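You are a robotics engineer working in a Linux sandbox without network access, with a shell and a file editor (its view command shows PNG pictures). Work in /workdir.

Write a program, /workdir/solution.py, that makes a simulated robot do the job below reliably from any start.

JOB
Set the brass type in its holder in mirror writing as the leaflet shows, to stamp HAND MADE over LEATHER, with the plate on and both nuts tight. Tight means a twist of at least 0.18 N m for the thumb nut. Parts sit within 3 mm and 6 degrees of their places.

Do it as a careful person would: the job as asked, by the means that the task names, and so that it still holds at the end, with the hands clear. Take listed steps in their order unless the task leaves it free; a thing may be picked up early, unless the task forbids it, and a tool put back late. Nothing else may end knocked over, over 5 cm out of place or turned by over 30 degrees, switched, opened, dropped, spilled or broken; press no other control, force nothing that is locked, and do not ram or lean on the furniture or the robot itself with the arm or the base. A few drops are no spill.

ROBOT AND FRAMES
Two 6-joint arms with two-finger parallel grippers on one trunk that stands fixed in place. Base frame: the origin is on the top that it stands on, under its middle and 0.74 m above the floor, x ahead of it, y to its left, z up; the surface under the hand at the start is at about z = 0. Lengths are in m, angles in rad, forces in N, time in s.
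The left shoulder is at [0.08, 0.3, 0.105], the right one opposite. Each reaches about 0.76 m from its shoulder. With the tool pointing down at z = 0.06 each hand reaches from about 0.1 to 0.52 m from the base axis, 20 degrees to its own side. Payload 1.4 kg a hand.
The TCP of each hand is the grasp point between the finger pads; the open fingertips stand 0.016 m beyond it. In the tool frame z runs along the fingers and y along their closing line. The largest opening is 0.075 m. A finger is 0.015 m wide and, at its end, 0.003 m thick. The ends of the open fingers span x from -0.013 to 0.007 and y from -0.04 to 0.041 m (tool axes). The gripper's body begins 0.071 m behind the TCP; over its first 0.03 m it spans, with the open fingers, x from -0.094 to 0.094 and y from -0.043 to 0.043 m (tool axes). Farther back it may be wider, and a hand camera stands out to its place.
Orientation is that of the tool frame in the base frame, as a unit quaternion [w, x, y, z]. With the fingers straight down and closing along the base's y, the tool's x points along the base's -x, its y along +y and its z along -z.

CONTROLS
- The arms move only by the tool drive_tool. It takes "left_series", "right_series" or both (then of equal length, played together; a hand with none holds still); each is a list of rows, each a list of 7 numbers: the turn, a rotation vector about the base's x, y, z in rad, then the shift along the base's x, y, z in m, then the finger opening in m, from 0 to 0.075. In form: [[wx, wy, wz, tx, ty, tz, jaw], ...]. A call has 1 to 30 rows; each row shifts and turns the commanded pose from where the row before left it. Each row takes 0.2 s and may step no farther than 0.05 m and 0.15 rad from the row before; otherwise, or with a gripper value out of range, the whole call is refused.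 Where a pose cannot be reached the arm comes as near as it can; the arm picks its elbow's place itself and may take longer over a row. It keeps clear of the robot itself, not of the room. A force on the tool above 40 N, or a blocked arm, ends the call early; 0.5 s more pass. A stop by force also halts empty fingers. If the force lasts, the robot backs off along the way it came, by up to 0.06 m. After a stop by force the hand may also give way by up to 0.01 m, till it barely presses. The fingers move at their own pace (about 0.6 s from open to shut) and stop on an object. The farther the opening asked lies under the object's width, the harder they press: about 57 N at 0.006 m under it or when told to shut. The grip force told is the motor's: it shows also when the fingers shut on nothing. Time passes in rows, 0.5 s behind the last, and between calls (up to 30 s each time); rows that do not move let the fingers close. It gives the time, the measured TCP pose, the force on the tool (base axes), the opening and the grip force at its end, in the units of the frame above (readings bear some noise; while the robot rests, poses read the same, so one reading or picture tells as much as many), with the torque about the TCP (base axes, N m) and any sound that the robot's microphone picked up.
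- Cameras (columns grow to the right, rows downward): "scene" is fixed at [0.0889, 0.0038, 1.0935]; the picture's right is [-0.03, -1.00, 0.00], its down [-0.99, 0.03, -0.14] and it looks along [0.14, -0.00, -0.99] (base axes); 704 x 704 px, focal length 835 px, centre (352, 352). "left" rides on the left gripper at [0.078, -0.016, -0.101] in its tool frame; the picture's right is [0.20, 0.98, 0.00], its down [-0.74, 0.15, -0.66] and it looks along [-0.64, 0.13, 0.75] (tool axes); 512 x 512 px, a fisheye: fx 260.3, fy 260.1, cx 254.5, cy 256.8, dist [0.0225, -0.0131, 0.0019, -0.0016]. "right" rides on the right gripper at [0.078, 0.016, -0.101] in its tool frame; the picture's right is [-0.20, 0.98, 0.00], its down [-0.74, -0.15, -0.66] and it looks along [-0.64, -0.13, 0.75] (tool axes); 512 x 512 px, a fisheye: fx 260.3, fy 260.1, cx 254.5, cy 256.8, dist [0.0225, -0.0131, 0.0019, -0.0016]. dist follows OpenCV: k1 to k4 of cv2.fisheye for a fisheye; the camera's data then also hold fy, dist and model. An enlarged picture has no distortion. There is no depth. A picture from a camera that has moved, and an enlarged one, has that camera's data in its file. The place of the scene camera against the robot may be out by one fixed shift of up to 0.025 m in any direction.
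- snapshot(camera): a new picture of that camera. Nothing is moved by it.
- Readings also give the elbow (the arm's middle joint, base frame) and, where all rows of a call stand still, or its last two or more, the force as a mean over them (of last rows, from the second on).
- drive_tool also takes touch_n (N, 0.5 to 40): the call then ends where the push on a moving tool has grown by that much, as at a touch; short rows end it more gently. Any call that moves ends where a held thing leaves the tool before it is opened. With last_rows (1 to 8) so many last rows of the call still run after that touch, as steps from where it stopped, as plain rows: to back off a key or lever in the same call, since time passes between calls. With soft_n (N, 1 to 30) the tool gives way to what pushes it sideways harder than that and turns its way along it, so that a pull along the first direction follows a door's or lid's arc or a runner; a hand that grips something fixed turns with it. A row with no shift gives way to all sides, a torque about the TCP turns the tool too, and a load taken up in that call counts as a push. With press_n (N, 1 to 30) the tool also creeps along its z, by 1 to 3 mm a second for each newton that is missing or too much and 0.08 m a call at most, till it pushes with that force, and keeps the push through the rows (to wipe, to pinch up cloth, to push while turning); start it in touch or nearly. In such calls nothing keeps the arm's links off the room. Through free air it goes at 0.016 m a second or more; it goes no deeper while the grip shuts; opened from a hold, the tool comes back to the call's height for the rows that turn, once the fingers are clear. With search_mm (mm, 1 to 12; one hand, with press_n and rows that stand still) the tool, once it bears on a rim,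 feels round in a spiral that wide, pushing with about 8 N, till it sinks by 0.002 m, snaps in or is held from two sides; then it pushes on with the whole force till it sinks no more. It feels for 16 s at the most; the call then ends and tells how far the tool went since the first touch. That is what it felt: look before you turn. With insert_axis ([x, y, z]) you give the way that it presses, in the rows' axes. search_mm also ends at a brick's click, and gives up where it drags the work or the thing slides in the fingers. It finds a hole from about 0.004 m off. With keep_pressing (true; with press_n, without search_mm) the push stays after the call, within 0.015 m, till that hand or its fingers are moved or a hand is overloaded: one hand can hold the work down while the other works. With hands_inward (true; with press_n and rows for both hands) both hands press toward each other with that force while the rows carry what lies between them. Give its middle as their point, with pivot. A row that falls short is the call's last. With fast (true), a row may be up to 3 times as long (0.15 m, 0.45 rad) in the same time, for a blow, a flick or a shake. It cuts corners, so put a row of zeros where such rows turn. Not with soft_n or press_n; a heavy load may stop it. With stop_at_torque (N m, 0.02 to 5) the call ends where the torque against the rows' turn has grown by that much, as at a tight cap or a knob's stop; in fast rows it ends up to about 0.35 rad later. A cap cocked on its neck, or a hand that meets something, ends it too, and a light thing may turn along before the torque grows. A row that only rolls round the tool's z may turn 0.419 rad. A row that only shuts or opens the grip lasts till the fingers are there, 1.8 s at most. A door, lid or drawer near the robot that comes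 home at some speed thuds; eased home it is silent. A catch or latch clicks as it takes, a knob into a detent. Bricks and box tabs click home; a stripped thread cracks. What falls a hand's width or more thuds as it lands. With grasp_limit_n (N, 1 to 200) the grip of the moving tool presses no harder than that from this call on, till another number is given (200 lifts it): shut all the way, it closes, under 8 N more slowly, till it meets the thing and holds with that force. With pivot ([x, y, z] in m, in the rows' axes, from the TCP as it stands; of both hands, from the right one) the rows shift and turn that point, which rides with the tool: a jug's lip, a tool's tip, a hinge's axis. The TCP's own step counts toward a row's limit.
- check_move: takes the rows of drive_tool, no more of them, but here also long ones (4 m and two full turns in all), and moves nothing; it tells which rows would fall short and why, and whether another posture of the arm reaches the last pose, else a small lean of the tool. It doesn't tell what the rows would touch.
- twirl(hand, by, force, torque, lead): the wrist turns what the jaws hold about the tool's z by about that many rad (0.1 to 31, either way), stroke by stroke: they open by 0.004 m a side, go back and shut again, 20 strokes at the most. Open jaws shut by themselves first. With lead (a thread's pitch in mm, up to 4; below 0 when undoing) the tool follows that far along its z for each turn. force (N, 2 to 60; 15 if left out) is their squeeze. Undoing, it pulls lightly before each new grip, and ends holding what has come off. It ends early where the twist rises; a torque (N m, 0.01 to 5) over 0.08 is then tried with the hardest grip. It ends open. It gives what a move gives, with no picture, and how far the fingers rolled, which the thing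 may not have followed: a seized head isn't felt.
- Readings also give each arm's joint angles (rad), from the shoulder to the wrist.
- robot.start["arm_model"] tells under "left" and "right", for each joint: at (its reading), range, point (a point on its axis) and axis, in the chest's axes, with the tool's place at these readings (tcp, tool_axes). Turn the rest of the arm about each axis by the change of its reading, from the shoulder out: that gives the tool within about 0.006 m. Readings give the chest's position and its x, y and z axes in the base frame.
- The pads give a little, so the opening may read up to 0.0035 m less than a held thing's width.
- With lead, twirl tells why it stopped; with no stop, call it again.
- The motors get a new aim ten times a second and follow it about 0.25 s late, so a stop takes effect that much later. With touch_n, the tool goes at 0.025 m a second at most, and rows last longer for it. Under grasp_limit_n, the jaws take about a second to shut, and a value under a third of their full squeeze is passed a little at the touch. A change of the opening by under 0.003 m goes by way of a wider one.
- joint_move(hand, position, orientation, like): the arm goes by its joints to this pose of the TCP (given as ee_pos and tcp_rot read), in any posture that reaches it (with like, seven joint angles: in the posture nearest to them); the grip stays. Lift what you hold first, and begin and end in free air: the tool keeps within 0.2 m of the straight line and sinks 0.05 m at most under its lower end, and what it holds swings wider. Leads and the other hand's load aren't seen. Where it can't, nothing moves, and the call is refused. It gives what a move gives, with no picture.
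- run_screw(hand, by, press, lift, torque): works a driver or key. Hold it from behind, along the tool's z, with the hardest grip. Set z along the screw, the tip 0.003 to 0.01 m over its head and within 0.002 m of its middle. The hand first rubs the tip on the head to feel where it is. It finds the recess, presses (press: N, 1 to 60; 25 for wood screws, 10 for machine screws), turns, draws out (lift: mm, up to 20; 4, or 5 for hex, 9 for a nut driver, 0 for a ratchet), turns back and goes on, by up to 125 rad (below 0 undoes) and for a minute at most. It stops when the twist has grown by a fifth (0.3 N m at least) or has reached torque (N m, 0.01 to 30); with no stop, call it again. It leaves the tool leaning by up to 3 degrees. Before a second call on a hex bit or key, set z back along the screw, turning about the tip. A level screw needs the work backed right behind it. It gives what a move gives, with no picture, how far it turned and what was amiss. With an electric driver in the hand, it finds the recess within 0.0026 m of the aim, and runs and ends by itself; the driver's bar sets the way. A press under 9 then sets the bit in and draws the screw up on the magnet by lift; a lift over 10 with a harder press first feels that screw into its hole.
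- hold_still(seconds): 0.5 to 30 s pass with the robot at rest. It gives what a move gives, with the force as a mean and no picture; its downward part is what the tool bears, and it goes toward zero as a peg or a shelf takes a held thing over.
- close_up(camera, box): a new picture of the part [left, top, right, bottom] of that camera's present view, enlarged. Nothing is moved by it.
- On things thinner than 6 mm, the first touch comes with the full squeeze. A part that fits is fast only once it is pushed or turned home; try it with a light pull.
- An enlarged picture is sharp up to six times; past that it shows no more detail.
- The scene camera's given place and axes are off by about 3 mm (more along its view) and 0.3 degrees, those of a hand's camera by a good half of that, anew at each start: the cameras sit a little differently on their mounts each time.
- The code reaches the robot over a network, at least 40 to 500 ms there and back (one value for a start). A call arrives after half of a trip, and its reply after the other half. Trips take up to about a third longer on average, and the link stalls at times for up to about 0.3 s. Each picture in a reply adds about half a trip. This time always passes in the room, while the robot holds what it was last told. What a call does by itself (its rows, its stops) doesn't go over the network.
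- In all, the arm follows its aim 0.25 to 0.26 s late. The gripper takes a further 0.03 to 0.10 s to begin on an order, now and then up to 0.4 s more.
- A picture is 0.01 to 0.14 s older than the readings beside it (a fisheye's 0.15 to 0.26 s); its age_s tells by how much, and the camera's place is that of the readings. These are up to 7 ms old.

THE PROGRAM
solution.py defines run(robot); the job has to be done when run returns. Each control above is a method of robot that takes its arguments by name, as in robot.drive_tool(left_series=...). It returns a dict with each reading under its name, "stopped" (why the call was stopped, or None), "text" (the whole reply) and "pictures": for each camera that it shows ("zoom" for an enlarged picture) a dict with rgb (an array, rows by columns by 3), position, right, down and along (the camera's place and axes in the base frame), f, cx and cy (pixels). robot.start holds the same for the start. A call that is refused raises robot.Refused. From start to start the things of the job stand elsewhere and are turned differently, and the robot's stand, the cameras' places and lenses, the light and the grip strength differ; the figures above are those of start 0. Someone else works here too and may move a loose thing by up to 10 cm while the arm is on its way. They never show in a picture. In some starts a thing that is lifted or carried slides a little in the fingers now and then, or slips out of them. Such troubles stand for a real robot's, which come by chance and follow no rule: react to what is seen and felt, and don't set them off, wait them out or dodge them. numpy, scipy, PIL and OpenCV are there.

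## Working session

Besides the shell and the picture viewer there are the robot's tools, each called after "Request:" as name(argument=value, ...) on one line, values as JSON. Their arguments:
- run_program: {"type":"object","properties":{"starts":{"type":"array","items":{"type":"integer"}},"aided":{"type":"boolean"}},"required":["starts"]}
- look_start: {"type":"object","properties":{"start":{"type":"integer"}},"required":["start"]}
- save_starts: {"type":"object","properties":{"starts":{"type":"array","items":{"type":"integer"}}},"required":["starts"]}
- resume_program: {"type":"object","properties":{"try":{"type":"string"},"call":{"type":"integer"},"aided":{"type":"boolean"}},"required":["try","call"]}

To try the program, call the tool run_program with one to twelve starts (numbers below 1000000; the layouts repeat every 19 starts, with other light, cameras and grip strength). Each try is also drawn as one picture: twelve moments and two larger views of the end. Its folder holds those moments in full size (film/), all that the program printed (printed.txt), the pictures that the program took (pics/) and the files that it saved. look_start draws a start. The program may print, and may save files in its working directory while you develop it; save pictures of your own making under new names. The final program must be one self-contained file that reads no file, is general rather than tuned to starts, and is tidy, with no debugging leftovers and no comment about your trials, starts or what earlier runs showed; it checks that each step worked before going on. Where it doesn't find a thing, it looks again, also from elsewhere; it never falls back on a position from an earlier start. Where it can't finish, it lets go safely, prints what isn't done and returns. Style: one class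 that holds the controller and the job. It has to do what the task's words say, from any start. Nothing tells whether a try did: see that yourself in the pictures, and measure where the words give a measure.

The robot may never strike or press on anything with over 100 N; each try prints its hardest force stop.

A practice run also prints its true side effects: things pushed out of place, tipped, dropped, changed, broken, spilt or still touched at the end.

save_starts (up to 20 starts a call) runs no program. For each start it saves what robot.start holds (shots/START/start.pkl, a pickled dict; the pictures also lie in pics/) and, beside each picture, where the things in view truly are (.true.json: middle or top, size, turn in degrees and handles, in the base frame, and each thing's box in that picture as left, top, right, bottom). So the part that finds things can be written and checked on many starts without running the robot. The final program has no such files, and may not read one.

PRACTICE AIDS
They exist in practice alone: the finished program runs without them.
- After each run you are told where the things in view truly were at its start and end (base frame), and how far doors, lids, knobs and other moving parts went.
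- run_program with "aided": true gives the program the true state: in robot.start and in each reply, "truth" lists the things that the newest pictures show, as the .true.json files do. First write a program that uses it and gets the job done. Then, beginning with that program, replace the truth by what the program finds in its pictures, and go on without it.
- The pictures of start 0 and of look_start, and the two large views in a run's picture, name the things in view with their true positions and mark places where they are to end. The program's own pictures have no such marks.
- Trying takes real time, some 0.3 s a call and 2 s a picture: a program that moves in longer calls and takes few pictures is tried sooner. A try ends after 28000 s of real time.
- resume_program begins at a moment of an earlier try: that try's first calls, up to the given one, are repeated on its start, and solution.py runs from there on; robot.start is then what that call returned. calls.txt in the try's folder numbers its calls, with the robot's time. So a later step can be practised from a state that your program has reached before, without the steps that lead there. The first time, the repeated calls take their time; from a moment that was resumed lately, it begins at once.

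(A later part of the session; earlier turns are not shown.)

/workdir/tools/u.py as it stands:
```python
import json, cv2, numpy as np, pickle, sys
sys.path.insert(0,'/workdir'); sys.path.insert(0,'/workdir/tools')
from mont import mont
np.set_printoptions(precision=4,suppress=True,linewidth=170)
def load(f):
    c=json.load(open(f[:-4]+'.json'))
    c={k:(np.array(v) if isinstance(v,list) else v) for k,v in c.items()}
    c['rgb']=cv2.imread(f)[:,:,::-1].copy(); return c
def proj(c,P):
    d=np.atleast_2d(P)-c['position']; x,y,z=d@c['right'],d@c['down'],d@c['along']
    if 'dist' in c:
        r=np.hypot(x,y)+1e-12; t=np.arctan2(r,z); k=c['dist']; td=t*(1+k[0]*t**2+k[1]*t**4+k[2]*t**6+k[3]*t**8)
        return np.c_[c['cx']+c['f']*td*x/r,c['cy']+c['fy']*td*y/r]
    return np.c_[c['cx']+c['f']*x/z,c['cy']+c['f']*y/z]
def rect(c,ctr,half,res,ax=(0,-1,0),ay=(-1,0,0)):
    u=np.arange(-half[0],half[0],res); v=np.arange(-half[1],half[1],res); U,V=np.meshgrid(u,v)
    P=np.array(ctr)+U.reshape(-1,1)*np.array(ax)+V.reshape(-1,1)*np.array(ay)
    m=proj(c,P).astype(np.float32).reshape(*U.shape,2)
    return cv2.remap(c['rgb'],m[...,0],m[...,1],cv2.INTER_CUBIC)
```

```bash
cd /workdir; sed -n 231,440p src/h_look.py; cat src/i_plan.py
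```

```text
        likely = np.where(np.any([shown(view) for view in views], axis=0) | under, 0.01, 1.0)
        likely *= np.exp(-np.maximum(beyond(self.slab, SLAB_HALF, cells) - 0.05, 0) / 0.03)
        for place in self.doubted[-3:]:
            likely += 5 * np.exp(-np.linalg.norm((cells - place)[:, :2], axis=1) / 0.04)
        near = np.linalg.norm(cells[:, None, :2] - cells[:, :2], axis=2)
        for _ in range(24):
            worth = (near < 0.06) @ likely
            if not self.missing() or worth.max() < 1.5 and self.wanted():
                break
            current = next((arm.side for arm in self.arms if not arm.parked), 0)
            k = np.argmax(worth * np.where(cells[:, 1] * current < -0.08, 0.4, 1))
            arm, options = self.nearest_viewpoints(cells[k])
            if options:
                self.park(but=arm)
                self.travel(arm, options[int(min(self.unrest, 0.6) * self.random.random() * len(options))], WIDE_OPEN)
                view = self.look(arm, cells[k] + at_height(ring(0.095), 0.01))
                view.low, view.high = cells[k, :2] - 0.09, cells[k, :2] + 0.09
                self.add_parts(view, cells[k])
                likely[shown(self.among(view, cells[k], 0.1))] *= 0.03
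            likely *= np.interp(near[k], (0.03, 0.06, 0.08), (0.1, 0.4, 1))

    def add_parts(self, view, middle):
        """Adds the missing parts that a hand's view shows round the middle."""
        self.refit_holder(view, middle)
        known = len(self.parts)
        self.admit(small_parts([self.among(view, middle, 0.1)], self.slab))
        for kind in self.missing():
            self.admit(stray_parts(self.among(view, middle, 0.1), kind))
        for part in self.parts[known:]:
            part.seen_close = True
        note("sweep", middle.round(3), [(p.letter or p.kind.name, p.askew, p.pose[:3, 3].round(3).tolist()) for p in self.parts[known:]])
        shot("sweep", view, [(p.kind.shape, p.pose) for p in self.parts[known:]])

    def refit_holder(self, view, place):
        """Measures the holder anew, if it is near the place and shows well."""
        if beyond(self.holder, HOLDER_HALF, place) < 0.05:
            fit = find_near(view, self.dressed_holder(), self.holder, 0.003, 0.7, 20)
            self.holder = fit.pose if fit.share > 0.6 and fit.count > 100 else self.holder

    def refit_small(self, arm, part):
        """A close view of a piece or a nut, and the part's fit in it: at rest, unless it shows better askew."""
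        middle = part.pose[:3, 3]
        view = self.look(arm, middle + box_corners(*[(-1, 1)] * 3) * (0.034 if part.askew else 0.024))
        if part.askew:
            self.refit_holder(view, middle)
        view = self.among(view, middle, 0.03, part)
        fit = part_at(view, part.kind, middle, self.slab, 0.016, FROM_HAND)
        if part.askew or fit.score < 0.68:
            eye = part.seen_from if part.askew else view.pose[:3, 3]
            tipped = part_askew(view, part.kind, eye, middle, 0.008 if part.askew else 0.012)
            room = fit.score > 0 and distance(view.ground, fit.pose[:3, 3]) > 0.002
            note("tipped %.2f %.0f" % (tipped.score, tipped.worth), "rest %.2f %.0f" % (fit.score, room and worth_of(view, part.kind, fit)))
            part.askew, part.seen_from = not room or tipped.worth > 1.15 * max(0.0, worth_of(view, part.kind, fit)), eye
            fit = tipped if part.askew else fit
        return view, fit

    def relocate(self, arm, part):
        """Finds a loose part anew from close by."""
        kind, before, middle = part.kind, part.pose, part.pose[:3, 3]
        if kind is PLATE_KIND:
            fit = find_near(view := self.look(arm), PLATE, before, 0.006, 1.5 if part.on_bars else 4, 40 if part.on_bars else 160)
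            fit.score, fit.letter = fit.share, None
        else:
            view, fit = self.refit_small(arm, part)
        note("relocate", part.letter, getattr(fit, "letter", 0), "score %.2f" % fit.score, (twist_of(inv(before) @ fit.pose) * MMDEG).round(1) if fit.score > 0 else "", "ASKEW" * bool(part.askew))
        shot("rel", view, [(PIECES[fit.letter] if kind is PIECE_KIND else kind.shape, fit.pose)] if fit.score > 0 else [])
        if fit.score < kind.least_score:
            self.forget(part, middle)
            raise Trouble(f"a {kind.name} is not where it was")
        part.pose, part.seen_close = fit.pose, True
        if part.letter and not fit.letter and angle(before[:3, 2], fit.pose[:3, 2]) < 0.5:
            part.pose = fit.pose @ (HALF_TURN if before[:3, 1] @ fit.pose[:3, 1] < 0 else np.eye(4))
        else:
            part.letter = fit.letter
        if kind is not PLATE_KIND and not part.askew:
            lowest = apply(part.pose, kind.corners)[:, 2].min()
            above = lowest - min((0.0, SLAB_TOP), key=lambda floor: abs(lowest - floor))
            part.pose = pose(part.pose[:3, :3], along_ray(view, part.pose[:3, 3], part.pose[2, 3] - above))
            note("above %.1f" % (above * 1000), "moved", ((part.pose - before)[:3, 3] * 1000).round(1))

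    def look_closer(self, parts):
        """Measures one of the parts from close by, for want of a way to take any of them."""
        for part in parts:
            arm, options = self.nearest_viewpoints(part.pose[:3, 3]) if not part.seen_close else (None, [])
            if options:
                self.park(but=arm)
                self.travel(arm, options[len(options) // 3], WIDE_OPEN)
                return self.relocate(arm, part)
        for part in parts:
            self.forget(part, part.pose[:3, 3])
        raise Trouble("no part that is needed is found within reach")

    def fit_held(self, arm, view):
        """Measures how the part sits in the fingers, unless it still shows where it was measured."""
        held, kind = arm.held, arm.held.part.kind
        shape, upright, pad = shape_of(held.part), pose(DOWN), shift(*DOWN @ PAD)
        near, T = in_frame(view, upright @ inv(view.tool)), upright @ held.pose
        if held.share:
            fit = refine([near], shape, T, spread(0.00008, 0.2), 0)
            note("same %.2f of %.2f" % (fit.share, held.share), (twist_of(inv(T) @ fit.pose) * MMDEG).round(2))
            if fit.share > held.share - 0.13:
                return
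        cell, doubt = max(0.0004, pixel_size(near, T[:3, 3])), sighted_spread(near, T, 0.003, 0.0002, 0.3)
        fit = best_of(refine([near], shape, B, doubt, 0.0008, T) for _, B in [(0, T), *search(near, shape, [T], 0.004, cell, 1)])
        note("held near %.2f" % fit.share)
        if fit.share < 0.82:
            poses = [shift(z=dz) @ pad @ pose(ry(a)) @ inv(pad) @ T for dz in (0, -0.003, 0.003, -0.007)
                     for a in np.radians(np.arange(-45, 46, 3 if kind is PLATE_KIND else 5))]
            slid = [refine([near], shape, B, upright_spread(B, (0.003, 0.002, 0.003), (1, 4, 1)), 0.0012)
                    for _, B in search(near, shape, poses, 0.012, cell, 8)]
            fit = max([fit, *slid], key=lambda other: (other.share - 0.06 * (other is not fit)) * other.count ** 0.25)
        note("held share %.2f n %d" % (fit.share, fit.count), (twist_of(inv(held.pose) @ inv(upright) @ fit.pose) * MMDEG).round(2), "y %.2f" % (1000 * fit.pose[1, 3]))
        if fit.share < 0.5:
            shot("heldbad", view, [(shape, view.tool @ held.pose)])
            raise Trouble(f"the {kind.name} is not seen in the fingers")
        held.pose, held.share = inv(upright) @ fit.pose, fit.share

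    def inspect(self, arm):
        """Measures the held part in a picture of its own, and gives that."""
        part, T = arm.held.part, true_tool(arm, arm.q) @ arm.held.pose
        view = self.look(arm, None if part.kind is PLATE_KIND else T[:3, 3] + box_corners(*[(-0.02, 0.02)] * 3))
        self.fit_held(arm, view)
        shot("held", view, [(shape_of(part), view.tool @ arm.held.pose)])
        return view

    @staticmethod
    def read_held(arm, view):
        """Reads the held piece's letter, if its face shows."""
        part, T = arm.held.part, view.tool @ arm.held.pose
        if part.kind is PIECE_KIND and T[:3, 2] @ unit(view.pose[:3, 3] - T[:3, 3]) > 0.35:
            likeness, letter, turned = (guesses := read_letter(view, T))[0]
            note("held letter", part.letter, letter, "%.2f" % likeness)
            if legible(guesses) and abs(turned[:3, 0] @ T[:3, 0]) > 0.9:
                kept = letter in SAME_HALF_TURNED
                part.letter, arm.held.pose = letter, arm.held.pose if kept else inv(view.tool) @ turned

    def fit_holder(self, view):
        fit = find_near(view, self.dressed_holder(), self.holder, 0.003, 0.7, 8)
        note("holder share %.2f" % fit.share, getattr(fit, "count", 0), (twist_of(inv(self.holder) @ fit.pose) * MMDEG).round(2) if fit.share else "")
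        if fit.share < 0.5:
            shot("holderbad", view, [(self.dressed_holder(), self.holder)])
            raise Trouble("the holder is not where it was")
        self.holder = fit.pose

    def sight(self, arm, seat):
        """Measures the held part and the holder in one picture; gives the part's pose over its seat."""
        held, part = arm.held, arm.held.part
        middle = (true_tool(arm, arm.q) @ held.pose)[:3, 3]
        points = np.r_[middle + box_corners(*[(-0.016, 0.016)] * 3),
                       apply(self.holder, seat[:3, 3] * (1, 1, 0) + at_height(ring(0.08 if part.kind is NUT_KIND else 0.042), 0))]
        view = self.look(arm, None if part.kind is PLATE_KIND else points)
        self.fit_held(arm, view if part.kind is PLATE_KIND else self.among(view, middle, 0.02, part))
        T = view.tool @ held.pose
        self.fit_holder(changed(view, blockers=view.blockers + placed(T, part.kind.shape.solids, 0.0007)))
        shot("sight", view, [(shape_of(part), T), (self.dressed_holder(), self.holder)])
        return inv(self.holder @ seat) @ view.tool @ held.fix @ held.pose

    def check_pockets(self, arm, pockets):
        """Makes sure with the hand's camera that each of these pockets has the right piece home in it."""
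        view = self.look(arm, apply(self.holder, at_height(ring(0.05, centre=np.mean(pockets, axis=0)), 0.005)))
        self.fit_holder(view)
        for pocket in pockets:
            T, letter = self.holder @ PIECE_SEATS[pocket], POCKETS[pocket]
            others = [s for other in self.filled - {pocket} for s in placed(PIECE_SEATS[other], PIECES[None].solids)]
            among = changed(view, blockers=view.blockers + placed(self.holder, others + HOLDER.solids))
            fit = refine([among], PIECES[letter], T, spread((0.002, 0.002, 0.0001), 1), 0.001)
            off, guesses = twist_of(inv(T) @ fit.pose), read_letter(view, fit.pose)
            likeness = max(value for value, same, B in guesses if same == letter and B[:3, 0] @ T[:3, 0] > 0.9)
            note("seated", letter, "share %.2f" % fit.share, (off * MMDEG).round(2), "%.2f" % likeness, guesses[0][1], "%.2f" % guesses[0][0])
            if fit.share < 0.55 or abs(off[:3]).max() > 0.0028 or np.linalg.norm(off[3:]) > 0.08 \
                    or legible(guesses) and guesses[0][0] > likeness + 0.06:
                shot("seatedbad", view, [(PIECES[letter], fit.pose)])
                self.filled.remove(pocket)
                self.doubted.append(T[:3, 3])
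        shot("seated", view, [(self.dressed_holder(), self.holder)])
        if not self.filled >= set(pockets):
            raise Trouble("a piece is not home in its pocket")

    def check_plate(self, arm):
        """Makes sure with the hand's camera that the plate lies flat on the holder."""
        view = self.look(arm)
        self.fit_holder(changed(view, blockers=view.blockers + placed(self.holder @ PLATE_SEAT, PLATE.solids, 0.001)))
        view.blockers += placed(self.holder, self.mounted() + HOLDER.solids)
        fit = find_near(view, PLATE, self.holder @ PLATE_SEAT, 0.002, 0.7, 10)
        corners = apply(inv(self.holder @ PLATE_SEAT) @ fit.pose, PLATE_KIND.corners) if fit.share > 0.5 else np.inf
        note("plate share %.2f" % fit.share, fit.share and (twist_of(inv(self.holder @ PLATE_SEAT) @ fit.pose) * MMDEG).round(2))
        shot("plate", view, [(PLATE, fit.pose)] if fit.share else [])
        if abs(corners - PLATE_KIND.corners).max() > 0.003:
            raise Trouble("the plate is not flat on the holder")
        self.plate_on = True

    def nut_height(self, arm, stud):
        """How high the nut on this stud stands over the plate."""
        view = self.look(arm, apply(self.holder, at_height(ring(0.06, centre=stud), 0.005)))
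        self.fit_holder(view)
        seat = self.holder @ NUT_SEATS[stud]
        fit = best_of(refine([view], NUT, seat @ shift(z=z), spread((0.0007, 0.0007, 0.002), 1), 0.001)
                      for z in np.arange(0, 0.009, 0.0015))
        note("nut share %.2f" % fit.share, (twist_of(inv(seat) @ fit.pose) * MMDEG).round(2))
        shot("nut", view, [(NUT, fit.pose), (self.dressed_holder(), self.holder)])
        if fit.share < 0.5:
            del self.nuts_on[stud]
            self.doubted.append(seat[:3, 3])
            raise Trouble("a nut is not on its stud")
        return (inv(seat) @ fit.pose)[2, 3]

    # ------------------------------------------------------------ planning

    def seats(self, part):
        """The free seats on the holder that the part may take, as (place, pose)."""
        if part.kind is PLATE_KIND:
            return [(None, PLATE_SEAT), (None, PLATE_SEAT @ HALF_TURN)]
        if part.kind is NUT_KIND:
            return [(stud, seat @ pose(R)) for stud, seat in NUT_SEATS.items() if stud not in self.nuts_on
                    for R in headings(np.eye(3), 360, 30)]
        turns = [np.eye(4)] + [HALF_TURN] * (part.letter in SAME_HALF_TURNED)
        free = [pocket for pocket, letter in POCKETS.items() if pocket not in self.filled and part.letter in (letter, None)]
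        return [(pocket, PIECE_SEATS[pocket] @ T) for pocket in free[:3] for T in turns]

    def stages(self, part):
        """The ways of putting the part down, at the freest spot of each zone of the table."""
        kind = part.kind
        local = box_corners(np.arange(-0.32, 0.321, 0.01), np.arange(-0.23, 0.1, 0.01), (0,))
        cells = apply(self.slab, local)
        cells[:, 2] = floor_under(self.slab, cells)
        things = [s for s in self.solids(part) if distance([s], apply(self.slab, (0, 0, -0.006))) > 0]
        room = stacked(things + placed(self.slab, BARS))
        free = np.minimum(gaps(room, cells + 0.011 * UP), abs(beyond(self.slab, SLAB_HALF, cells)) + 0.012)
        worth = np.minimum(free, 0.06) - 0.05 * np.linalg.norm(cells - self.holder[:3, 3], axis=1)
        worth += self.unrest * 0.02 * self.random.random(len(cells))
        zones = (local[:, 0] + 0.325) // 0.13 * 2 + (local[:, 1] > -SLAB_HALF[1])
        best = [np.argmax(np.where(zones == zone, worth, -1)) for zone in np.unique(zones)]
        radius = np.linalg.norm(kind.corners[:, :2], axis=1).max()
        return [Record(pose=resting(kind.corners, R, cells[k], cells[k, 2]), rest=rest, floor=cells[k, 2],
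                       cost=0.5 * np.linalg.norm(cells[k] - part.pose[:3, 3]) + 0.01 / min(free[k], 0.06))
                for k in best if free[k] > radius + 0.02
                for rest, base in enumerate(kind.rests[:3]) for R in headings(base, 360, 30)]

    def strain(self, arm, T, opening, room):
        """How near to its limits and to obstacles the arm comes on its way down to T; infinite if too near."""
        low = readings_for(arm, T)
        if leeway(low) < 0.07 or leeway(high := readings_for(arm, shift(z=HOVER) @ T)) < 0.07:
            return np.inf
        gap = np.inf
        for q in (low, 0.7 * low + 0.3 * high, high):
            if (gap := min(gap, self.clearance(arm, q, opening, room))) < 0.0005:
                return np.inf
        failed = sum(math.exp(-8 * ((q - high) ** 2).sum()) for other, q in self.shunned if other == arm.name)
        return 0.04 / min(leeway(low), leeway(high)) + 0.0006 / gap + 35 * max(0.0, 0.055 - elbow_room(arm, low)) \
            + 2.5 * failed + self.unrest * self.random.random()

    @staticmethod
    def detour(arm, T):
        """The cost of getting to the tool pose T from where the arm is."""
        return 0.4 * arm.parked + 0.06 * abs(readings_for(arm, T) - arm.q).sum()

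    def best_target(self, task, arm, grip, moves):
        """The cheapest place for a part in this grip: its seat, or a stage from which fewer moves seat it."""
        best, kind = Record(cost=np.inf), task.part.kind
        if moves == 1:
            for place, seat in self.seats(task.part):
                R = seat[:3, :3] @ grip.pose[:3, :3]
                if abs(R[2, 1]) < 0.2 and kind.leans[0] < math.atan2(-R[2, 0], -R[2, 2]) < kind.leans[1]:
                    T = self.holder @ shift(z=max(kind.release, 0.003) + 2 * task.slack) @ seat @ grip.pose
                    cost = max(self.strain(arm, T, grip.width + more, task.room) for more in (-0.002, 0.008))
                    best = Record(cost=cost, place=place, seat=seat) if cost < best.cost else best
            return best
        for stage in task.stages:
            known = task.costs.get(key := (id(stage), moves - 1), moves - 2)
            if stage.rest and moves == 2 or 1 + stage.cost + known >= best.cost:
                continue
            for T in settings_down(kind, stage, grip.pose):
                cost = 1 + stage.cost + 2 * angle(T[:3, 2], stage.pose[:3, 2]) ** 2
                if cost + known < best.cost:
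                    cost += self.strain(arm, T @ grip.pose, grip.width + GAP, task.room)
                if cost + known < best.cost:
                    if key not in task.costs:
                        task.costs[key] = known = self.best_grip(task, stage.pose, kind.grips[stage.rest], moves - 1).cost
                    best = Record(cost=cost + known, stage=stage, pose=T, seat=None) if cost + known < best.cost else best
        return best

    def best_grip(self, task, T, grips, moves, to_beat=None):
        """The cheapest grip on the part at the pose T from which that many moves seat it.

        With a plan to beat this is the first move, and the way from where the arms are counts too.
        """
        best = to_beat or Record(cost=np.inf)
        for grip, arm in itertools.product(sorted(grips, key=lambda grip: grip.cost), self.arms):
            key, cost = (id(grip.plain), arm.name, moves), grip.cost
            if cost + task.costs.get(key, moves - 1) >= best.cost:
                continue
            cost += self.strain(arm, T @ grip.approach, grip.opening, task.room)
            cost += self.detour(arm, T @ grip.approach) if to_beat else 0
            if cost + moves - 1 < best.cost:
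                if key not in task.costs:
                    task.costs[key] = self.best_target(task, arm, grip.plain, moves).cost
                if cost + task.costs[key] < best.cost:
                    best = Record(cost=cost + task.costs[key], part=task.part, arm=arm, grip=grip, moves=moves)
        return best

    def task_for(self, part, moves, slack=0.0):
        """What planning needs to know about one part; slack is how far the fingers may brush what is there."""
        return Record(part=part, room=self.obstacles(without=part) + np.float32((0, 0, 0, slack)), slack=slack,
                      costs={}, stages=self.stages(part) if moves > 1 else [])

    def plan_moves(self, parts, slack):
        """The part that is the easiest to seat, with the arm and the grip for its first move; or None."""
        best = Record(cost=np.inf)
        parts = sorted(parts, key=lambda part: min(apart(part.pose, true_tool(arm, arm.q)) + arm.parked for arm in self.arms))
        for cramped, moves in itertools.product((False, True), (1, 2, 3, 4)):
            for part in parts:
                grips = grips_on(part.kind, part.pose[:3, :3])
                grips = cramped_grips(grips, part.pose[2, :3]) if cramped else grips
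                before, best = best, self.best_grip(self.task_for(part, moves, slack), part.pose, grips, moves, best)
                if moves > 1 and best is not before:
                    break
            if best.cost < 2.5 + (1.5 + 2 * self.unrest) * moves:
                break
        return best if best.cost < np.inf else None

    def plan_grab(self, parts, slack):
        """The easiest way of just getting hold of one of the parts, so as to set it down in the open; or None."""
        best = Record(cost=np.inf)
        for part in parts:
            room = self.task_for(part, 1, slack).room
            for grip, arm in itertools.product(grabs_on(part), self.arms):
                T = part.pose @ grip.pose
                cost = grip.cost + self.detour(arm, T)
                if cost < best.cost and (cost := cost + self.strain(arm, T, grip.opening, room)) < best.cost:
                    best = Record(cost=cost, part=part, arm=arm, grip=grip, moves=0)
        return best if best.cost < np.inf else None

    def plan(self, parts, slack=0.0):
        """What to take next, and how: first what lies askew, last what cannot be seated from where it lies; or None."""
        small = [part for part in parts if part.kind is not PLATE_KIND]
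        return self.plan_grab([part for part in small if part.askew], slack + 0.001) \
            or self.plan_moves([part for part in parts if not part.askew or part.kind is PLATE_KIND], slack) \
            or self.plan_grab([part for part in small if part.seen_close], slack + 0.002)

    def open_place_for(self, arm):
        """Where a part can be let go of just as it was taken up, but for its heading; or None."""
        held, best = arm.held, Record(cost=np.inf)
        task, taken = self.task_for(held.part, 2), held.taken_at @ held.pose
        for stage in task.stages:
            T = resting(held.part.kind.corners, stage.pose[:3, :3] @ taken[:3, :3], stage.pose[:3, 3], stage.floor)
            T = shift(z=max(0.002, stage.floor + 0.011 - apply(T @ inv(held.pose), PAD)[2])) @ T
            if not stage.rest and stage.cost < best.cost:
                cost = stage.cost + self.strain(arm, T @ inv(held.pose), arm.width + 2 * GAP, task.room)
                best = Record(cost=cost, stage=stage, pose=T, seat=None) if cost < best.cost else best
        return best if best.cost < np.inf else None

    def target_for(self, arm, first=1):
        """Where the held part goes next."""
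        held = arm.held
        grip = Record(pose=inv(held.pose), width=held.width)
        for moves, slack in itertools.product(range(first, 5), (0, 0.0015)):
            best = self.best_target(self.task_for(held.part, moves, slack), arm, grip, moves)
            if best.cost < np.inf:
                return best
        return None

    def stroke_round(self, stud):
        """The arm that can turn farthest round a stud, and its tool's poses on the holder for one such stroke."""
        room, strokes = self.obstacles(), []
        poses = [NUT_SEATS[stud] @ pose(rz(-a)) @ NUT_GRIP for a in np.arange(0, 4 * np.pi, STROKE_STEP)]
        for arm in self.arms:
            runs = itertools.groupby(poses, lambda T: self.strain(arm, self.holder @ T, NUT_OPENING, room) < np.inf)
            strokes += [(arm, list(run)[1:-1]) for free, run in runs if free]
        arm, stroke = max(strokes, key=lambda s: len(s[1]) * (1.3 - 0.3 * s[0].parked), default=(None, []))
        note("stroke", arm and arm.name, len(stroke))
        if len(stroke) < 7:
            raise Trouble("a nut is out of reach")
        return arm, stroke
```

```bash
cd /workdir; cat src/j_job.py; cat dev/full.py dev/smoke.py dev/notes.py tools/build.sh
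```

```text
    # ------------------------------------------------------------ handling

    def take(self, plan):
        """Picks the planned part up; gives the arm, or None if a closer look tells against it."""
        part = plan.part
        for slack in (0.0, 0.001, 0.002, 0.002):
            arm = plan.arm
            self.park(but=arm)
            note("take", part.letter or part.kind.name, arm.name, "moves", plan.moves, "cost %.2f" % plan.cost, part.pose[:3, 3].round(3), "tool", tool_note(part.pose @ plan.grip.approach))
            self.hover(arm, part.pose @ plan.grip.approach, plan.grip.opening)
            self.relocate(arm, part)
            if not self.seats(part) or (plan := self.plan([part], slack)) is None:
                return None
            T = part.pose @ plan.grip.approach
            way = twist_of(inv(true_tool(arm, arm.q)) @ shift(z=LOOKOUT) @ T)
            if plan.arm is arm and np.linalg.norm(way[:3]) < 0.02 and np.linalg.norm(way[3:]) < 0.3:
                break
        else:
            raise Trouble(f"no grip on a {part.kind.name} is settled on")
        arm.aim, arm.jaw = arm.q, plan.grip.opening
        self.come_down(arm, T)
        off = self.home_in(arm, T)
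        note("down off", (twist_of(inv(T) @ true_tool(arm, arm.q)) * MMDEG).round(1))
        if np.linalg.norm(off[:3]) > 0.0045:
            raise Trouble(f"the fingers did not get round a {part.kind.name}")
        self.grip(arm, 0.0)
        note("width %.1f of %.1f" % (arm.width * 1000, plan.grip.width * 1000))
        if not -0.005 < arm.width - plan.grip.width < (WIDE_OPEN if plan.grip.blind else 0.0045):
            self.grip(arm, plan.grip.opening)
            raise Trouble(f"the grip missed a {part.kind.name}")
        arm.held = Record(part=part, pose=twist(off * (1, 0, 1, 0, 1, 0)) @ inv(plan.grip.pose), width=plan.grip.width,
                          share=0.0, fix=np.eye(4), taken_at=T, blind=plan.grip.blind)
        self.lift(arm, HOVER)
        if not arm.held.blind:
            self.read_held(arm, self.inspect(arm))
        return arm

    def let_go(self, arm, opening):
        """Opens the fingers by that much and lifts the hand clear."""
        opening, arm.held = min(max(arm.held.width, arm.width) + opening, WIDE_OPEN), None
        self.grip(arm, opening)
        self.lift(arm, LOOKOUT + 0.005)

    def put_down(self, arm, target):
        """Stands the held part on the table and finds it again there."""
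        part, T = arm.held.part, target.pose @ inv(arm.held.pose)
        note("stage", target.stage.rest, target.pose[:3, 3].round(3), "tip %.0f" % np.degrees(angle(target.pose[:3, 2], target.stage.pose[:3, 2])), tool_note(T))
        self.hover(arm, T)
        if arm.held.blind:
            part.letter = None
        else:
            self.inspect(arm)
        T = target.pose @ inv(arm.held.pose)
        self.come_down(arm, T, 0.004)
        if apart(true_tool(arm, arm.q), T) > 0.009:
            raise Trouble("something is in the way where a part was to stand")
        self.move(arm, shift(z=-0.002) @ T, step=0.003)
        note("set down at", (twist_of(inv(T) @ true_tool(arm, arm.q)) * MMDEG).round(1))
        part.pose, part.askew = target.stage.pose, False
        self.let_go(arm, GAP * (1 + arm.held.blind))
        self.relocate(arm, part)

    @staticmethod
    def fix_distance(arm, high):
        """Corrects the held part's distance from the camera, as it seems that much higher than what it stands on."""
        if abs(high) < 0.004:
            tool, eye = true_tool(arm, arm.q), changed(arm.lens, pose=true_camera(arm, arm.q))
            T = tool @ arm.held.fix @ arm.held.pose
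            arm.held.fix = inv(tool) @ pose(T[:3, :3], along_ray(eye, T[:3, 3], T[2, 3] - high)) @ inv(arm.held.pose)

    def corners_for(self, arm, seat):
        """The corners of a pocket for which the hand has room to lean, the freest first."""
        room = self.obstacles(arm)

        def freedom(corner):
            q = readings_for(arm, self.holder @ eased(seat, corner, 0, 0, 0.007, *EASING[:, 3:].max(0)) @ inv(arm.held.pose))
            return min(self.clearance(arm, q, arm.width, room), 0.04 * leeway(q))

        corners = sorted(itertools.product((1, -1), repeat=2), key=freedom, reverse=True)
        note("corners", [(c, round(freedom(c) * 1000, 1)) for c in corners])
        return [corner for corner in corners if freedom(corner) > -0.001] or corners[:1]

    def over_seat(self, arm, seat):
        """Where the arm's readings have the held part, from its seat."""
        return (inv(self.holder @ seat) @ true_tool(arm, arm.q) @ arm.held.pose)[:3, 3]

    def dip(self, arm, seat, corner, vigour):
        """Dips one corner of the held piece into its pocket, slides it up to the walls there and rights it."""
        to_tool, arm.aim = inv(arm.held.pose), arm.q
        self.come_down(arm, self.holder @ seat @ to_tool, EASING[0, 2])
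        lag = self.over_seat(arm, seat)[2] - EASING[0, 2]
        note("over", (self.over_seat(arm, seat) * 1000).round(1), corner)
        if lag > 0.006:
            self.doubted.append((self.holder @ seat)[:3, 3])
            raise Trouble("something lies on a pocket")
        steps, arm.aim = EASING.copy(), (arm.aim + arm.q) / 2
        steps[:, :2] += 0.15 * vigour * np.maximum(steps[:, :2], 0)
        steps[:, 2] -= (max(0.0, lag / 2) + 0.0007 * vigour) * (steps[:, 2] < POCKET_DEPTH)
        self.follow(arm, [readings_for(arm, self.holder @ eased(seat, corner, *step) @ to_tool) for step in steps])

    def ease_in(self, arm, seat):
        """Brings the held piece down into its pocket."""
        corners = self.corners_for(arm, seat)
        self.hover(arm, self.holder @ seat @ inv(arm.held.pose))
        for attempt in range(7):
            self.sight(arm, seat)
            self.dip(arm, seat, corners[attempt % len(corners)], min(attempt, 4))
            off = self.over_seat(arm, seat)
            note("eased", (off * 1000).round(1))
            if PIECE_KIND.inside[0] < off[2] < PIECE_KIND.inside[1] and abs(off[:2]).max() < 0.0045:
                return
            shot("blocked", self.look(arm, (T := true_tool(arm, arm.q) @ arm.held.pose)[:3, 3] + box_corners(*[(-0.025, 0.025)] * 3)), [(shape_of(arm.held.part), T), (self.dressed_holder(), self.holder)])
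            self.lift(arm, LOOKOUT - EASING[-1, 2], 0.008)
        raise Trouble("a piece does not go into its pocket")

    def lower_on(self, arm, seat):
        """Lowers the held plate or nut over the studs, steering by the hand's camera."""
        kind = arm.held.part.kind
        feet = kind.corners[kind.corners[:, 2] < kind.corners[:, 2].min() + 1e-4]

        def seated():
            return self.holder @ seat @ inv(arm.held.fix @ arm.held.pose)

        self.hover(arm, seated())
        self.sight(arm, seat)
        arm.aim, pushes = arm.q, 0
        for attempt in range(14):
            aside = np.r_[np.zeros((2, 2)), ring(0.0012, 6)[[0, 3, 1, 4, 2, 5]]][pushes % 8]
            self.come_down(arm, self.holder @ shift(*aside) @ inv(self.holder) @ seated(), kind.entry + 0.003)
            over = self.sight(arm, seat)
            miss = abs(apply(seat @ over, feet) - apply(seat, feet) - (*aside, 0))[:, :2].max()
            note("over", (twist_of(over) * MMDEG).round(2), "miss %.2f" % (miss * 1000))
            arm.aim = (arm.aim + arm.q) / 2
            if miss > 0.001 + 0.0001 * attempt:
                continue
            self.move(arm, shift(*self.holder[:3, 2] * (kind.release - over[2, 3])) @ true_tool(arm, arm.aim), step=0.003)
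            over, pushes = self.sight(arm, seat), pushes + 1
            note("pushed", (twist_of(over) * MMDEG).round(2))
            if kind.inside[0] < over[2, 3] < kind.inside[1] and abs(over[:2, 3]).max() < 0.002:
                return
            if kind is NUT_KIND and over[2, 3] > kind.inside[1]:
                self.fix_distance(arm, over[2, 3] - kind.entry)
        raise Trouble(f"a {kind.name} does not go on")

    def set_piece(self, arm, target):
        part = arm.held.part
        self.ease_in(arm, target.seat)
        self.forget(part)
        self.filled.add(target.place)
        self.let_go(arm, 0.008)
        self.check_pockets(arm, [target.place])

    def proofread(self):
        """Looks over all the type in the holder, a third at a time."""
        for x in (-0.057, 0, 0.057):
            middle = apply(self.holder, (x, 0, 0.01))
            arm, options = self.nearest_viewpoints(middle)
            if not options:
                continue
            self.park(but=arm)
            self.travel(arm, options[len(options) // 3], WIDE_OPEN)
            self.check_pockets(arm, [pocket for pocket in POCKETS if abs(pocket[0] - x) < 0.02])

    def set_plate(self, arm, target):
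        self.lower_on(arm, target.seat)
        self.plate.pose, self.plate.on_bars = self.holder @ target.seat, False
        self.let_go(arm, 0.012)
        self.check_plate(arm)

    def set_nut(self, arm, target):
        part = arm.held.part
        self.lower_on(arm, target.seat)
        self.forget(part)
        self.nuts_on[target.place] = False
        self.let_go(arm, GAP)

    def spin(self, arm, path):
        """Turns the nut through one stroke with a light grip and goes back; tells whether it ran free."""
        self.grip(arm, 0.0, force=12)
        if arm.width < 2 * NUT_RADIUS - 0.005:
            raise Trouble("the grip missed the nut on its stud")
        free = self.follow(arm, path[1:], stop_at_torque=0.12)
        k = np.argmin(np.linalg.norm(path - arm.q, axis=1))
        note("stroke", free, k, len(path), "%.1f" % (arm.width * 1000), (twist_of(inv(true_tool(arm, path[k])) @ true_tool(arm, arm.q)) * MMDEG).round(1), arm.torque)
        self.grip(arm, NUT_OPENING)
        self.follow(arm, path[k::-1])
        return free

    def firm_up(self, arm, path):
        """Turns the nut on in small steps with the full grip; tells whether the wrist has felt it tight."""
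        self.grip(arm, 0.0)
        twists, tight = [], False
        for q in np.linspace(path[:-1], path[1:], 4, endpoint=False, axis=1).reshape(-1, 6)[1:32]:
            if not self.follow(arm, [q]):
                break
            twists.append(arm.torque @ self.holder[:3, 2])
            if tight := len(twists) > 1 and np.mean(twists[-2:]) > FIRM or sum(t > ENOUGH for t in twists) > 5:
                break
        note("firm", tight, np.round(twists, 2))
        self.follow(arm, [arm.q])
        self.grip(arm, NUT_OPENING)
        return tight

    def run_down(self, arm, path, binds):
        """Gives the nut two turns, after backing it off if it binds; tells whether it became snug on the way."""
        if binds:
            self.follow(arm, path[1:])
            self.spin(arm, path[::-1])
            self.follow(arm, path[-2::-1])
        return not all(self.spin(arm, path) for _ in range(math.ceil(4 * np.pi / STROKE_STEP / (len(path) - 1))))

    def try_thread(self, arm, stud):
        """Pulls at the nut with a faint grip; if it comes off, its thread has not taken and it is put on anew."""
        T = true_tool(arm, arm.aim)
        self.grip(arm, 0.0, force=3)
        self.lift(arm, LOOKOUT, 0.004)
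        self.grip(arm, 0.0)
        note("pulled %.1f" % (arm.width * 1000))
        if arm.width < 2 * NUT_RADIUS - 0.005:
            return self.grip(arm, NUT_OPENING)
        del self.nuts_on[stud]
        arm.held = Record(part=part_for(NUT_KIND, Record(pose=T @ inv(NUT_GRIP), letter=None)), pose=inv(NUT_GRIP),
                          width=2 * NUT_RADIUS, share=0.0, fix=np.eye(4), taken_at=T, blind=False)
        self.inspect(arm)
        self.set_nut(arm, Record(place=stud, seat=inv(self.holder) @ T @ inv(NUT_GRIP)))

    def tighten(self, stud):
        """Runs the nut down its stud till it is snug on the plate, and then makes it tight."""
        arm, stroke = self.stroke_round(stud)
        self.park(but=arm)
        self.hover(arm, self.holder @ stroke[0], NUT_OPENING)
        snug, tight, lowest, stalled = False, False, np.inf, 0
        for _ in range(16):
            height = self.nut_height(arm, stud)
            down, (lowest, stalled) = height < 0.0025, (height, 0) if height < lowest - 0.001 else (lowest, stalled + 1)
            if tight and down:
                self.nuts_on[stud] = True
                return
            path, arm.aim = np.array([readings_for(arm, self.holder @ T) for T in stroke]), arm.q
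            self.come_down(arm, self.holder @ stroke[0])
            self.home_in(arm, self.holder @ stroke[0])
            if stalled > 4:
                return self.try_thread(arm, stud)
            if down and (snug or stalled == 3):
                snug, tight = False, self.firm_up(arm, path)
            else:
                snug, tight = self.run_down(arm, path, snug), False
            self.lift(arm, LOOKOUT)
        raise Trouble("a nut does not become tight")

    # ------------------------------------------------------------ the job

    def wanted(self):
        """The parts that may be handled next: the type first, then the plate, then the nuts."""
        if len(self.filled) < len(POCKETS):
            pieces = [part for part in self.parts if part.kind is PIECE_KIND and self.seats(part)]
            read = [part for part in pieces if part.letter]
            return read + [part for part in pieces if not part.letter and (part.askew or len(read) < len(POCKETS) - len(self.filled))]
        if not self.plate_on:
            return [self.plate] if self.plate else []
        return [part for part in self.parts if part.kind is NUT_KIND]

    def undone(self):
        """What is still to do, in words."""
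        empty = [letter for pocket, letter in POCKETS.items() if pocket not in self.filled]
        loose = len(STUDS) - sum(self.nuts_on.values())
        return [f"set the type {' '.join(empty)}"] * bool(empty) + ["put the plate on"] * (not self.plate_on) \
            + [f"tighten {loose} of the nuts"] * bool(loose)

    def step(self):
        """Tightens a nut, or moves one part: into its seat, or to where it can be gripped for that."""
        if loose := [stud for stud, tight in self.nuts_on.items() if not tight]:
            return self.tighten(loose[0])
        parts = self.wanted()
        if any(part.kind is PLATE_KIND and part.on_bars for part in parts):
            self.proofread()
        if (plan := self.plan(parts)) is None:
            return self.look_closer(parts)
        if (arm := self.take(plan)) is None:
            return
        part = arm.held.part
        unread = part.kind is PIECE_KIND and part.letter is None
        if (target := self.open_place_for(arm) if arm.held.blind else self.target_for(arm, 1 + unread)) is None:
            raise Trouble(f"there is no place for a {part.kind.name} as it is held")
        if target.seat is None:
            self.put_down(arm, target)
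        else:
            note("seat", target.place, tool_note(self.holder @ target.seat @ inv(arm.held.pose)))
            {"piece": self.set_piece, "plate": self.set_plate, "nut": self.set_nut}[part.kind.name](arm, target)

    def recover(self):
        """Brings the hands up after a step has failed, and puts what they hold back where it was taken."""
        for arm in self.arms:
            arm.aim = arm.q
            if not arm.parked and true_tool(arm, arm.q)[2, 3] < 0.085:
                if not arm.held and arm.jaw == 0 and arm.width > 0.004:
                    self.grip(arm, arm.width + GAP)
                self.move(arm, shift(z=0.035) @ true_tool(arm, arm.q))
            if arm.held:
                self.hover(arm, arm.held.taken_at)
                self.come_down(arm, arm.held.taken_at, 0.002)
                self.let_go(arm, GAP)

    def attempt(self, *actions):
        """Does the actions in turn; tells whether all have worked."""
        try:
            for action in actions:
                action()
        except (Trouble, self.robot.Refused) as trouble:
            note("TROUBLE", trouble)
            self.last_trouble = str(trouble)
            self.shunned += [(arm.name, arm.q) for arm in self.arms if not arm.parked]
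            return False
        return True

    def run(self):
        self.attempt(self.swing_aside)
        in_order, furthest, idle = False, 0, 0
        while self.undone() and idle < PATIENCE:
            in_order = self.attempt(self.step) if in_order else self.attempt(self.recover, self.survey)
            progress = len(self.filled) + self.plate_on + sum(1 + tight for tight in self.nuts_on.values())
            furthest, idle = max(furthest, progress), 0 if progress > furthest else idle + 1
            self.unrest = 0.08 * max(0, idle - 2)
        if not self.attempt(self.recover, self.park):
            self.attempt(self.recover, self.park)
        print(f"Not done: {'; '.join(self.undone())} ({self.last_trouble})." if self.undone()
              else "The type is set, the plate is on and both nuts are tight.")


def run(robot):
    TypeSetter(robot).run()
DEV.keep={'held','rel','nut','plate','sweep','blocked'}
PATIENCE=12
_att=TypeSetter.attempt
def attempt(s,*a):
    if time.time()-DEV.t0>4800: raise RuntimeError('wall clock')
    return _att(s,*a)
TypeSetter.attempt=attempt
DEV.keep={'held','rel','nut','plate','sweep','blocked'}
PATIENCE=12
_att=TypeSetter.attempt
def attempt(s,*a):
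    if time.time()-DEV.t0>480: raise RuntimeError('wall clock')
    return _att(s,*a)
TypeSetter.attempt=attempt


# ---- dev only
cv2.setNumThreads(1)
import time, os, pickle, traceback
MMDEG=np.array([1e3]*3+[180/np.pi]*3)
DEV=Record(t=0,n=0,t0=time.time(),robot=None,keep=set(),truth=None)
np.set_printoptions(suppress=True,linewidth=200)
def note(*a):
    with open('log.txt','a') as f: print('%d %.0f/%.0f/%.0f'%(DEV.n,DEV.t,time.time()-DEV.t0,time.process_time()),*a,file=f)
def tool_note(T): return 'pitch %.0f side %.0f head %.0f'%(np.degrees(math.atan2(-T[2,0],-T[2,2])),np.degrees(math.asin(T[2,1])),np.degrees(math.atan2(T[1,0],T[0,0])))
def shot(name,view,items):
    im=cv2.resize(np.ascontiguousarray(view.rgb[:,:,::-1]),None,fx=1.5,fy=1.5,interpolation=cv2.INTER_CUBIC)
    for (shape,T),col in zip(items,itertools.cycle([(0,0,255),(0,255,0)])):
        P=seen_edges(view,shape,T)[0]
        for p in (pixels(view,apply(T,P))+.5)*1.5-.5 if len(P) else (): cv2.circle(im,tuple(np.round(p*8).astype(int)),9,col,-1,cv2.LINE_AA,3)
    cv2.imwrite('s%04d_%s.jpg'%(DEV.n,name),im,[1,85])
    if name in DEV.keep or name.endswith('bad'): pickle.dump(({k:v for k,v in vars(view).items() if k!='smooth'},[T for _,T in items]),open('v%04d_%s.pkl'%(DEV.n,name),'wb'))
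class Spy:
    def __init__(s,r): s.r=r; s.start=r.start; s.Refused=r.Refused
    def __getattr__(s,k):
        def f(**kw):
            r=getattr(s.r,k)(**kw); DEV.n+=1; DEV.t=r.get('time_s',DEV.t); DEV.last=r
            with open('raw.pkl','ab') as fh: pickle.dump((DEV.n,k,kw,{a:b for a,b in r.items() if a not in('pictures','truth')}),fh)
            return r
        return f
def run(robot):
    if 'BLOB' in globals():
        job=TypeSetter.__new__(TypeSetter); job.robot=Spy(robot); job.arms=[Record(held=None),Record(held=None)]; job.random=np.random.default_rng(0); job.doubted=[]; job.shunned=[]; job.last_trouble=None; restore(job,BLOB)
    else: job=TypeSetter(Spy(robot))
    try: main(job)
    except Exception: note(traceback.format_exc()); print('CRASH',traceback.format_exc()[-600:])
def main(job):
    if 'BLOB' in globals(): job.swing_aside=lambda:None; job.survey=lambda:job.__dict__.pop('survey')
    job.run()
def said(r): return ' | '.join(l for l in r['text'].split('\n') if not l.startswith(('left_','right_','time_s','chest')))[:500]
KINDS={k.name:k for k in (PIECE_KIND,NUT_KIND,PLATE_KIND)}
def pack(p): return p and {**{k:v for k,v in vars(p).items() if k!='view'},'kind':p.kind.name}
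def unpack(d): return d and Record(**{'askew':False,'seen_close':False,**d,'kind':KINDS[d['kind']]})
def dump(job):
    d={k:v for k,v in vars(job).items() if k not in('robot','arms','parts','plate','random','swing_aside','survey')}
    d.update(parts=[pack(p) for p in job.parts],plate=pack(job.plate),arms=[{**vars(a),'held':None,'lens':changed(a.lens,rgb=None,smooth=None)} for a in job.arms],n=DEV.n)
    pickle.dump(d,open('state%04d.pkl'%DEV.n,'wb'))
def restore(job,blob):
    import base64
    d=pickle.loads(base64.b64decode(blob)); DEV.n=d.pop('n')
    for a,x in zip(job.arms,d.pop('arms')): vars(a).update(x)
    vars(job).update(d); job.parts=[unpack(p) for p in d['parts']]; job.plate=unpack(d['plate'])
_step=TypeSetter.step
def step(self): dump(self); _step(self)
TypeSetter.step=step
#!/bin/sh
# build.sh [dev files...]: dev build;  build.sh final: the clean program
cd /workdir
if [ "$1" = final ]; then cat src/head.py src/[a-z]_*.py | grep -vE '^\s*(note|shot)\(' > solution.py
else cat src/head.py src/[a-z]_*.py dev/notes.py "$@" > solution.py; fi
python3 -c "import ast;ast.parse(open('/workdir/solution.py').read())" && wc -l solution.py
```

```bash
cd /workdir; cat tools/p2.py; cat tools/jobat.py; cat tools/lib.py | head -40; ls /tmp/lay*.pkl; cat tools/ease.py
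```

```text
import sys; sys.path.insert(0,'/workdir/tools')
from lib import *
def load_job(s):
    L=pickle.load(open(scenes()[s],'rb')); job=TypeSetter(Record(start=L['start'])); job.take_readings(L['park']); Y=Record(**pickle.load(open(f'/tmp/lay{s}.pkl','rb')))
    job.slab,job.leaflet,job.holder=Y.slab,Y.leaflet,Y.holder; job.plate=Record(kind=PLATE_KIND,pose=Y.plate,letter=None,on_bars=True,askew=False)
    job.parts=[Record(kind=PIECE_KIND if k=='piece' else NUT_KIND,pose=T,letter=l,askew=False) for k,T,l in Y.parts]
    for a in job.arms: a.parked=a.calibrated=True; a.aim=a.q
    if s==3:
        for a in job.arms: a.error[BASE_ERROR]=(-.01,.01,0,0,0,0); a.from_world=shift(.01,-.01)
    job.parts=[p for p in job.parts if not (s==9 and p.kind is PIECE_KIND and not p.letter and abs(p.pose[1,3])>.45)]
    need=list(POCKETS.values())+list('KFB')
    for p in job.parts:
        if p.letter in need: need.remove(p.letter)
    for p in job.parts: p.true=p.letter or ((need or ['K']).pop(0) if p.kind is PIECE_KIND else None)
    return job,need
if __name__=='__main__':
  for s in map(int,sys.argv[1:]):
    job,need=load_job(s); out=[]; t0=time.time(); worst=0
    for n in range(70):
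        if not job.undone(): break
        t1=time.time(); w=job.wanted()
        if not w:
            if len(job.filled)<17: out.append('unseen:'+''.join(l for p,l in POCKETS.items() if p not in job.filled)); job.filled=set(POCKETS); continue
            out.append('unseen nut'); break
        plan=job.plan(w)
        if plan is None:
            out.append('NOPLAN'+str([(p.letter or p.kind.name,p.pose[:3,3].round(3).tolist(),round(np.degrees(angle(p.pose[:3,2],UP)))) for p in w]))
            if len(job.filled)<17: job.filled=set(POCKETS); job.parts=[p for p in job.parts if all(p is not x for x in w)]; continue
            if not job.plate_on: job.plate_on=True; continue
            break
        arm,part=plan.arm,plan.part
        for a in job.arms: a.parked=a is not arm; a.q=job.parking(a)
        arm.held=Record(part=part,pose=inv(plan.grip.pose),width=plan.grip.width)
        tg=job.target_for(arm,1+(part.kind is PIECE_KIND and part.letter is None)); worst=max(worst,time.time()-t1)
        if tg is None: out.append('NOTARGET'); break
        name='!'*(plan.grip.plain is not plan.grip)+(part.letter or {'piece':'?','plate':'P','nut':'o'}[part.kind.name])
        if tg.seat is None:
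            part.pose=tg.stage.pose; arm.q=readings_for(arm,shift(z=HOVER)@tg.pose@plan.grip.pose); out.append(f'{name}{arm.name[0]}>{plan.moves}')
            if part.pose[2,2]>.9: part.letter=part.true
        else:
            arm.q=readings_for(arm,shift(z=HOVER)@job.holder@tg.seat@plan.grip.pose); out.append(f'{name}{arm.name[0]}')
            if part.kind is PLATE_KIND: job.plate_on=True
            else:
                job.parts=[p for p in job.parts if p is not part]
                if part.kind is NUT_KIND: job.nuts_on[tg.place]=True
                else: job.filled.add(tg.place)
        arm.held=None
    print(s,len(out),'%.0fs worst %.0f'%(time.time()-t0,worst),' '.join(out),flush=True)
exec(open('/workdir/tools/lib.py').read())
exec(open('/workdir/dev/notes.py').read().split('KINDS=')[1].join(['KINDS=','']).split('_step=')[0])
import base64
DEV=Record()
def job_at(f):
    job=TypeSetter.__new__(TypeSetter); job.arms=[Record(held=None),Record(held=None)]; job.random=np.random.default_rng(0); job.doubted=[]; job.shunned=[]; restore(job,base64.b64encode(open(f,'rb').read())); return job
import os; os.environ['OMP_NUM_THREADS']='1'; os.environ['OPENBLAS_NUM_THREADS']='1'
import glob, sys, pickle, json, time
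sys.path.insert(0,'/workdir/tools')
from mont import mont
from u import load
_src=''.join(open(_f).read() for _f in ['/workdir/src/head.py']+sorted(glob.glob('/workdir/src/[a-z]_*.py')))
_f='/tmp/cat_src.py'; open(_f,'w').write(_src); exec(compile(_src,_f,'exec'))
def quatR(q): return Rotation.from_quat([q[1],q[2],q[3],q[0]]).as_matrix()
def draw(view,shape,T,size=400,pad=1.3,im=None,col=(0,255,0)):
    P,_,_=seen_edges(view,shape,T); P=P if len(P) else shape.points; uv=pixels(view,apply(T,P)); ok=in_view(view,uv)
    if ok.any(): uv=uv[ok]
    c=(uv.min(0)+uv.max(0))/2; h=max((uv.max(0)-uv.min(0)).max()/2*pad,10); s=size/(2*h)
    M=np.array([[s,0,size/2-s*c[0]],[0,s,size/2-s*c[1]]]); im=cv2.warpAffine(np.ascontiguousarray(view.rgb[:,:,::-1]),M,(size,size),flags=cv2.INTER_CUBIC)
    im=(255*(im/255.)**0.75).astype(np.uint8)
    for p in uv@M[:,:2].T+M[:,2]: cv2.circle(im,tuple(np.round(p*8).astype(int)),7,(0,0,255),-1,cv2.LINE_AA,3)
    return im
def label(im,t): cv2.putText(im,str(t),(3,im.shape[0]-6),0,.45,(0,255,255),1); return im
def closed(o,z): return at_height(np.r_[o,o[:1]],z)

np.set_printoptions(precision=4,suppress=True,linewidth=170)
def scenes(): return dict(sorted({int(f.split('start')[1].split('/')[0]):f for f in glob.glob('/workdir/runs/00[78]_start*/log.pkl')}.items()))
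MMDEG=np.array([1e3]*3+[180/np.pi]*3); VERB=[0]
def note(*a):
    if VERB[0]: print(*a,flush=True)
def shot(*a): pass
def tool_note(T): return 'pitch %.0f side %.0f head %.0f'%(np.degrees(math.atan2(-T[2,0],-T[2,2])),np.degrees(math.asin(T[2,1])),np.degrees(math.atan2(T[1,0],T[0,0])))
def loadv(f):
    d,Ts=pickle.load(open(f,'rb')); v=Record(**{"glare":True,**d}); v.smooth=cv2.GaussianBlur(v.rgb.astype(np.float32),(0,0),0.7); return v,Ts
def crop(v,p,half,size,items=(),gamma=.55):
    """camera-fixed crop round world point p; half in m"""
    c=pixels(v,np.array([p]))[0]; s=size/(2*half/pixel_size(v,p)); M=np.array([[s,0,size/2-s*c[0]],[0,s,size/2-s*c[1]]])
    im=cv2.warpAffine(np.ascontiguousarray(v.rgb[:,:,::-1]),M,(size,size),flags=cv2.INTER_CUBIC); im=(255*(im/255.)**gamma).astype(np.uint8)
    for (shape,T),col in zip(items,[(0,0,255),(0,255,0)]*9):
        P,_,ex=seen_edges(v,shape,T)
        for q,e in zip(pixels(v,apply(T,P))@M[:,:2].T+M[:,2],ex): cv2.circle(im,tuple(np.round(q*8).astype(int)),8,col if e==1 else (255,255,0),-1,cv2.LINE_AA,3)
    return im
/tmp/lay0.pkl
/tmp/lay1.pkl
/tmp/lay10.pkl
/tmp/lay12.pkl
/tmp/lay13.pkl
/tmp/lay15.pkl
/tmp/lay16.pkl
/tmp/lay18.pkl
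/tmp/lay2.pkl
/tmp/lay3.pkl
/tmp/lay4.pkl
/tmp/lay5.pkl
/tmp/lay6.pkl
/tmp/lay7.pkl
/tmp/lay8.pkl
/tmp/lay9.pkl
import re,sys,glob,numpy as np
for d in sorted(glob.glob('/workdir/runs/%s_start*'%sys.argv[1])):
    L=open(d+'/log.txt').read().split('\n'); out=[];cur=None;n=0;first=0
    for l in L:
        p=l.split(' ',2)
        if len(p)<3: continue
        t=p[2]
        if t.startswith('take'): who=t.split()[1:3]
        if t.startswith('seat ('): cur=[p[0],who[0],who[1][0],t[5:].replace('pitch','p').replace('side','s').replace('head','h')]; out.append(cur)
        if t.startswith('over') and cur and 'miss' not in t: cur.append('o'+re.sub(r'\s+',' ',t[5:]).replace('[ ','['))
        if t.startswith('eased') and cur: cur.append('e'+re.sub(r'\s+',' ',t[6:]).replace('[ ','['))
    out=[c for c in out if len(c)>4]
    one=[c for c in out if len(c)==6]
    z=np.array([[float(v) for v in c[5][2:-1].split()] for c in one]); o=np.array([[float(v) for v in c[4][2:c[4].index(']')].split()] for c in one])
    print('==',d[-11:],len(out),'first time',len(one),'z end',np.percentile(z[:,2],[10,50,90,100]).round(1),'over z',np.percentile(o[:,2],[0,50,100]),'xy sd',o[:,:2].std(0).round(1))
    for c in out:
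        if len(c)>6: print('  ',' '.join(c)[:420])
```

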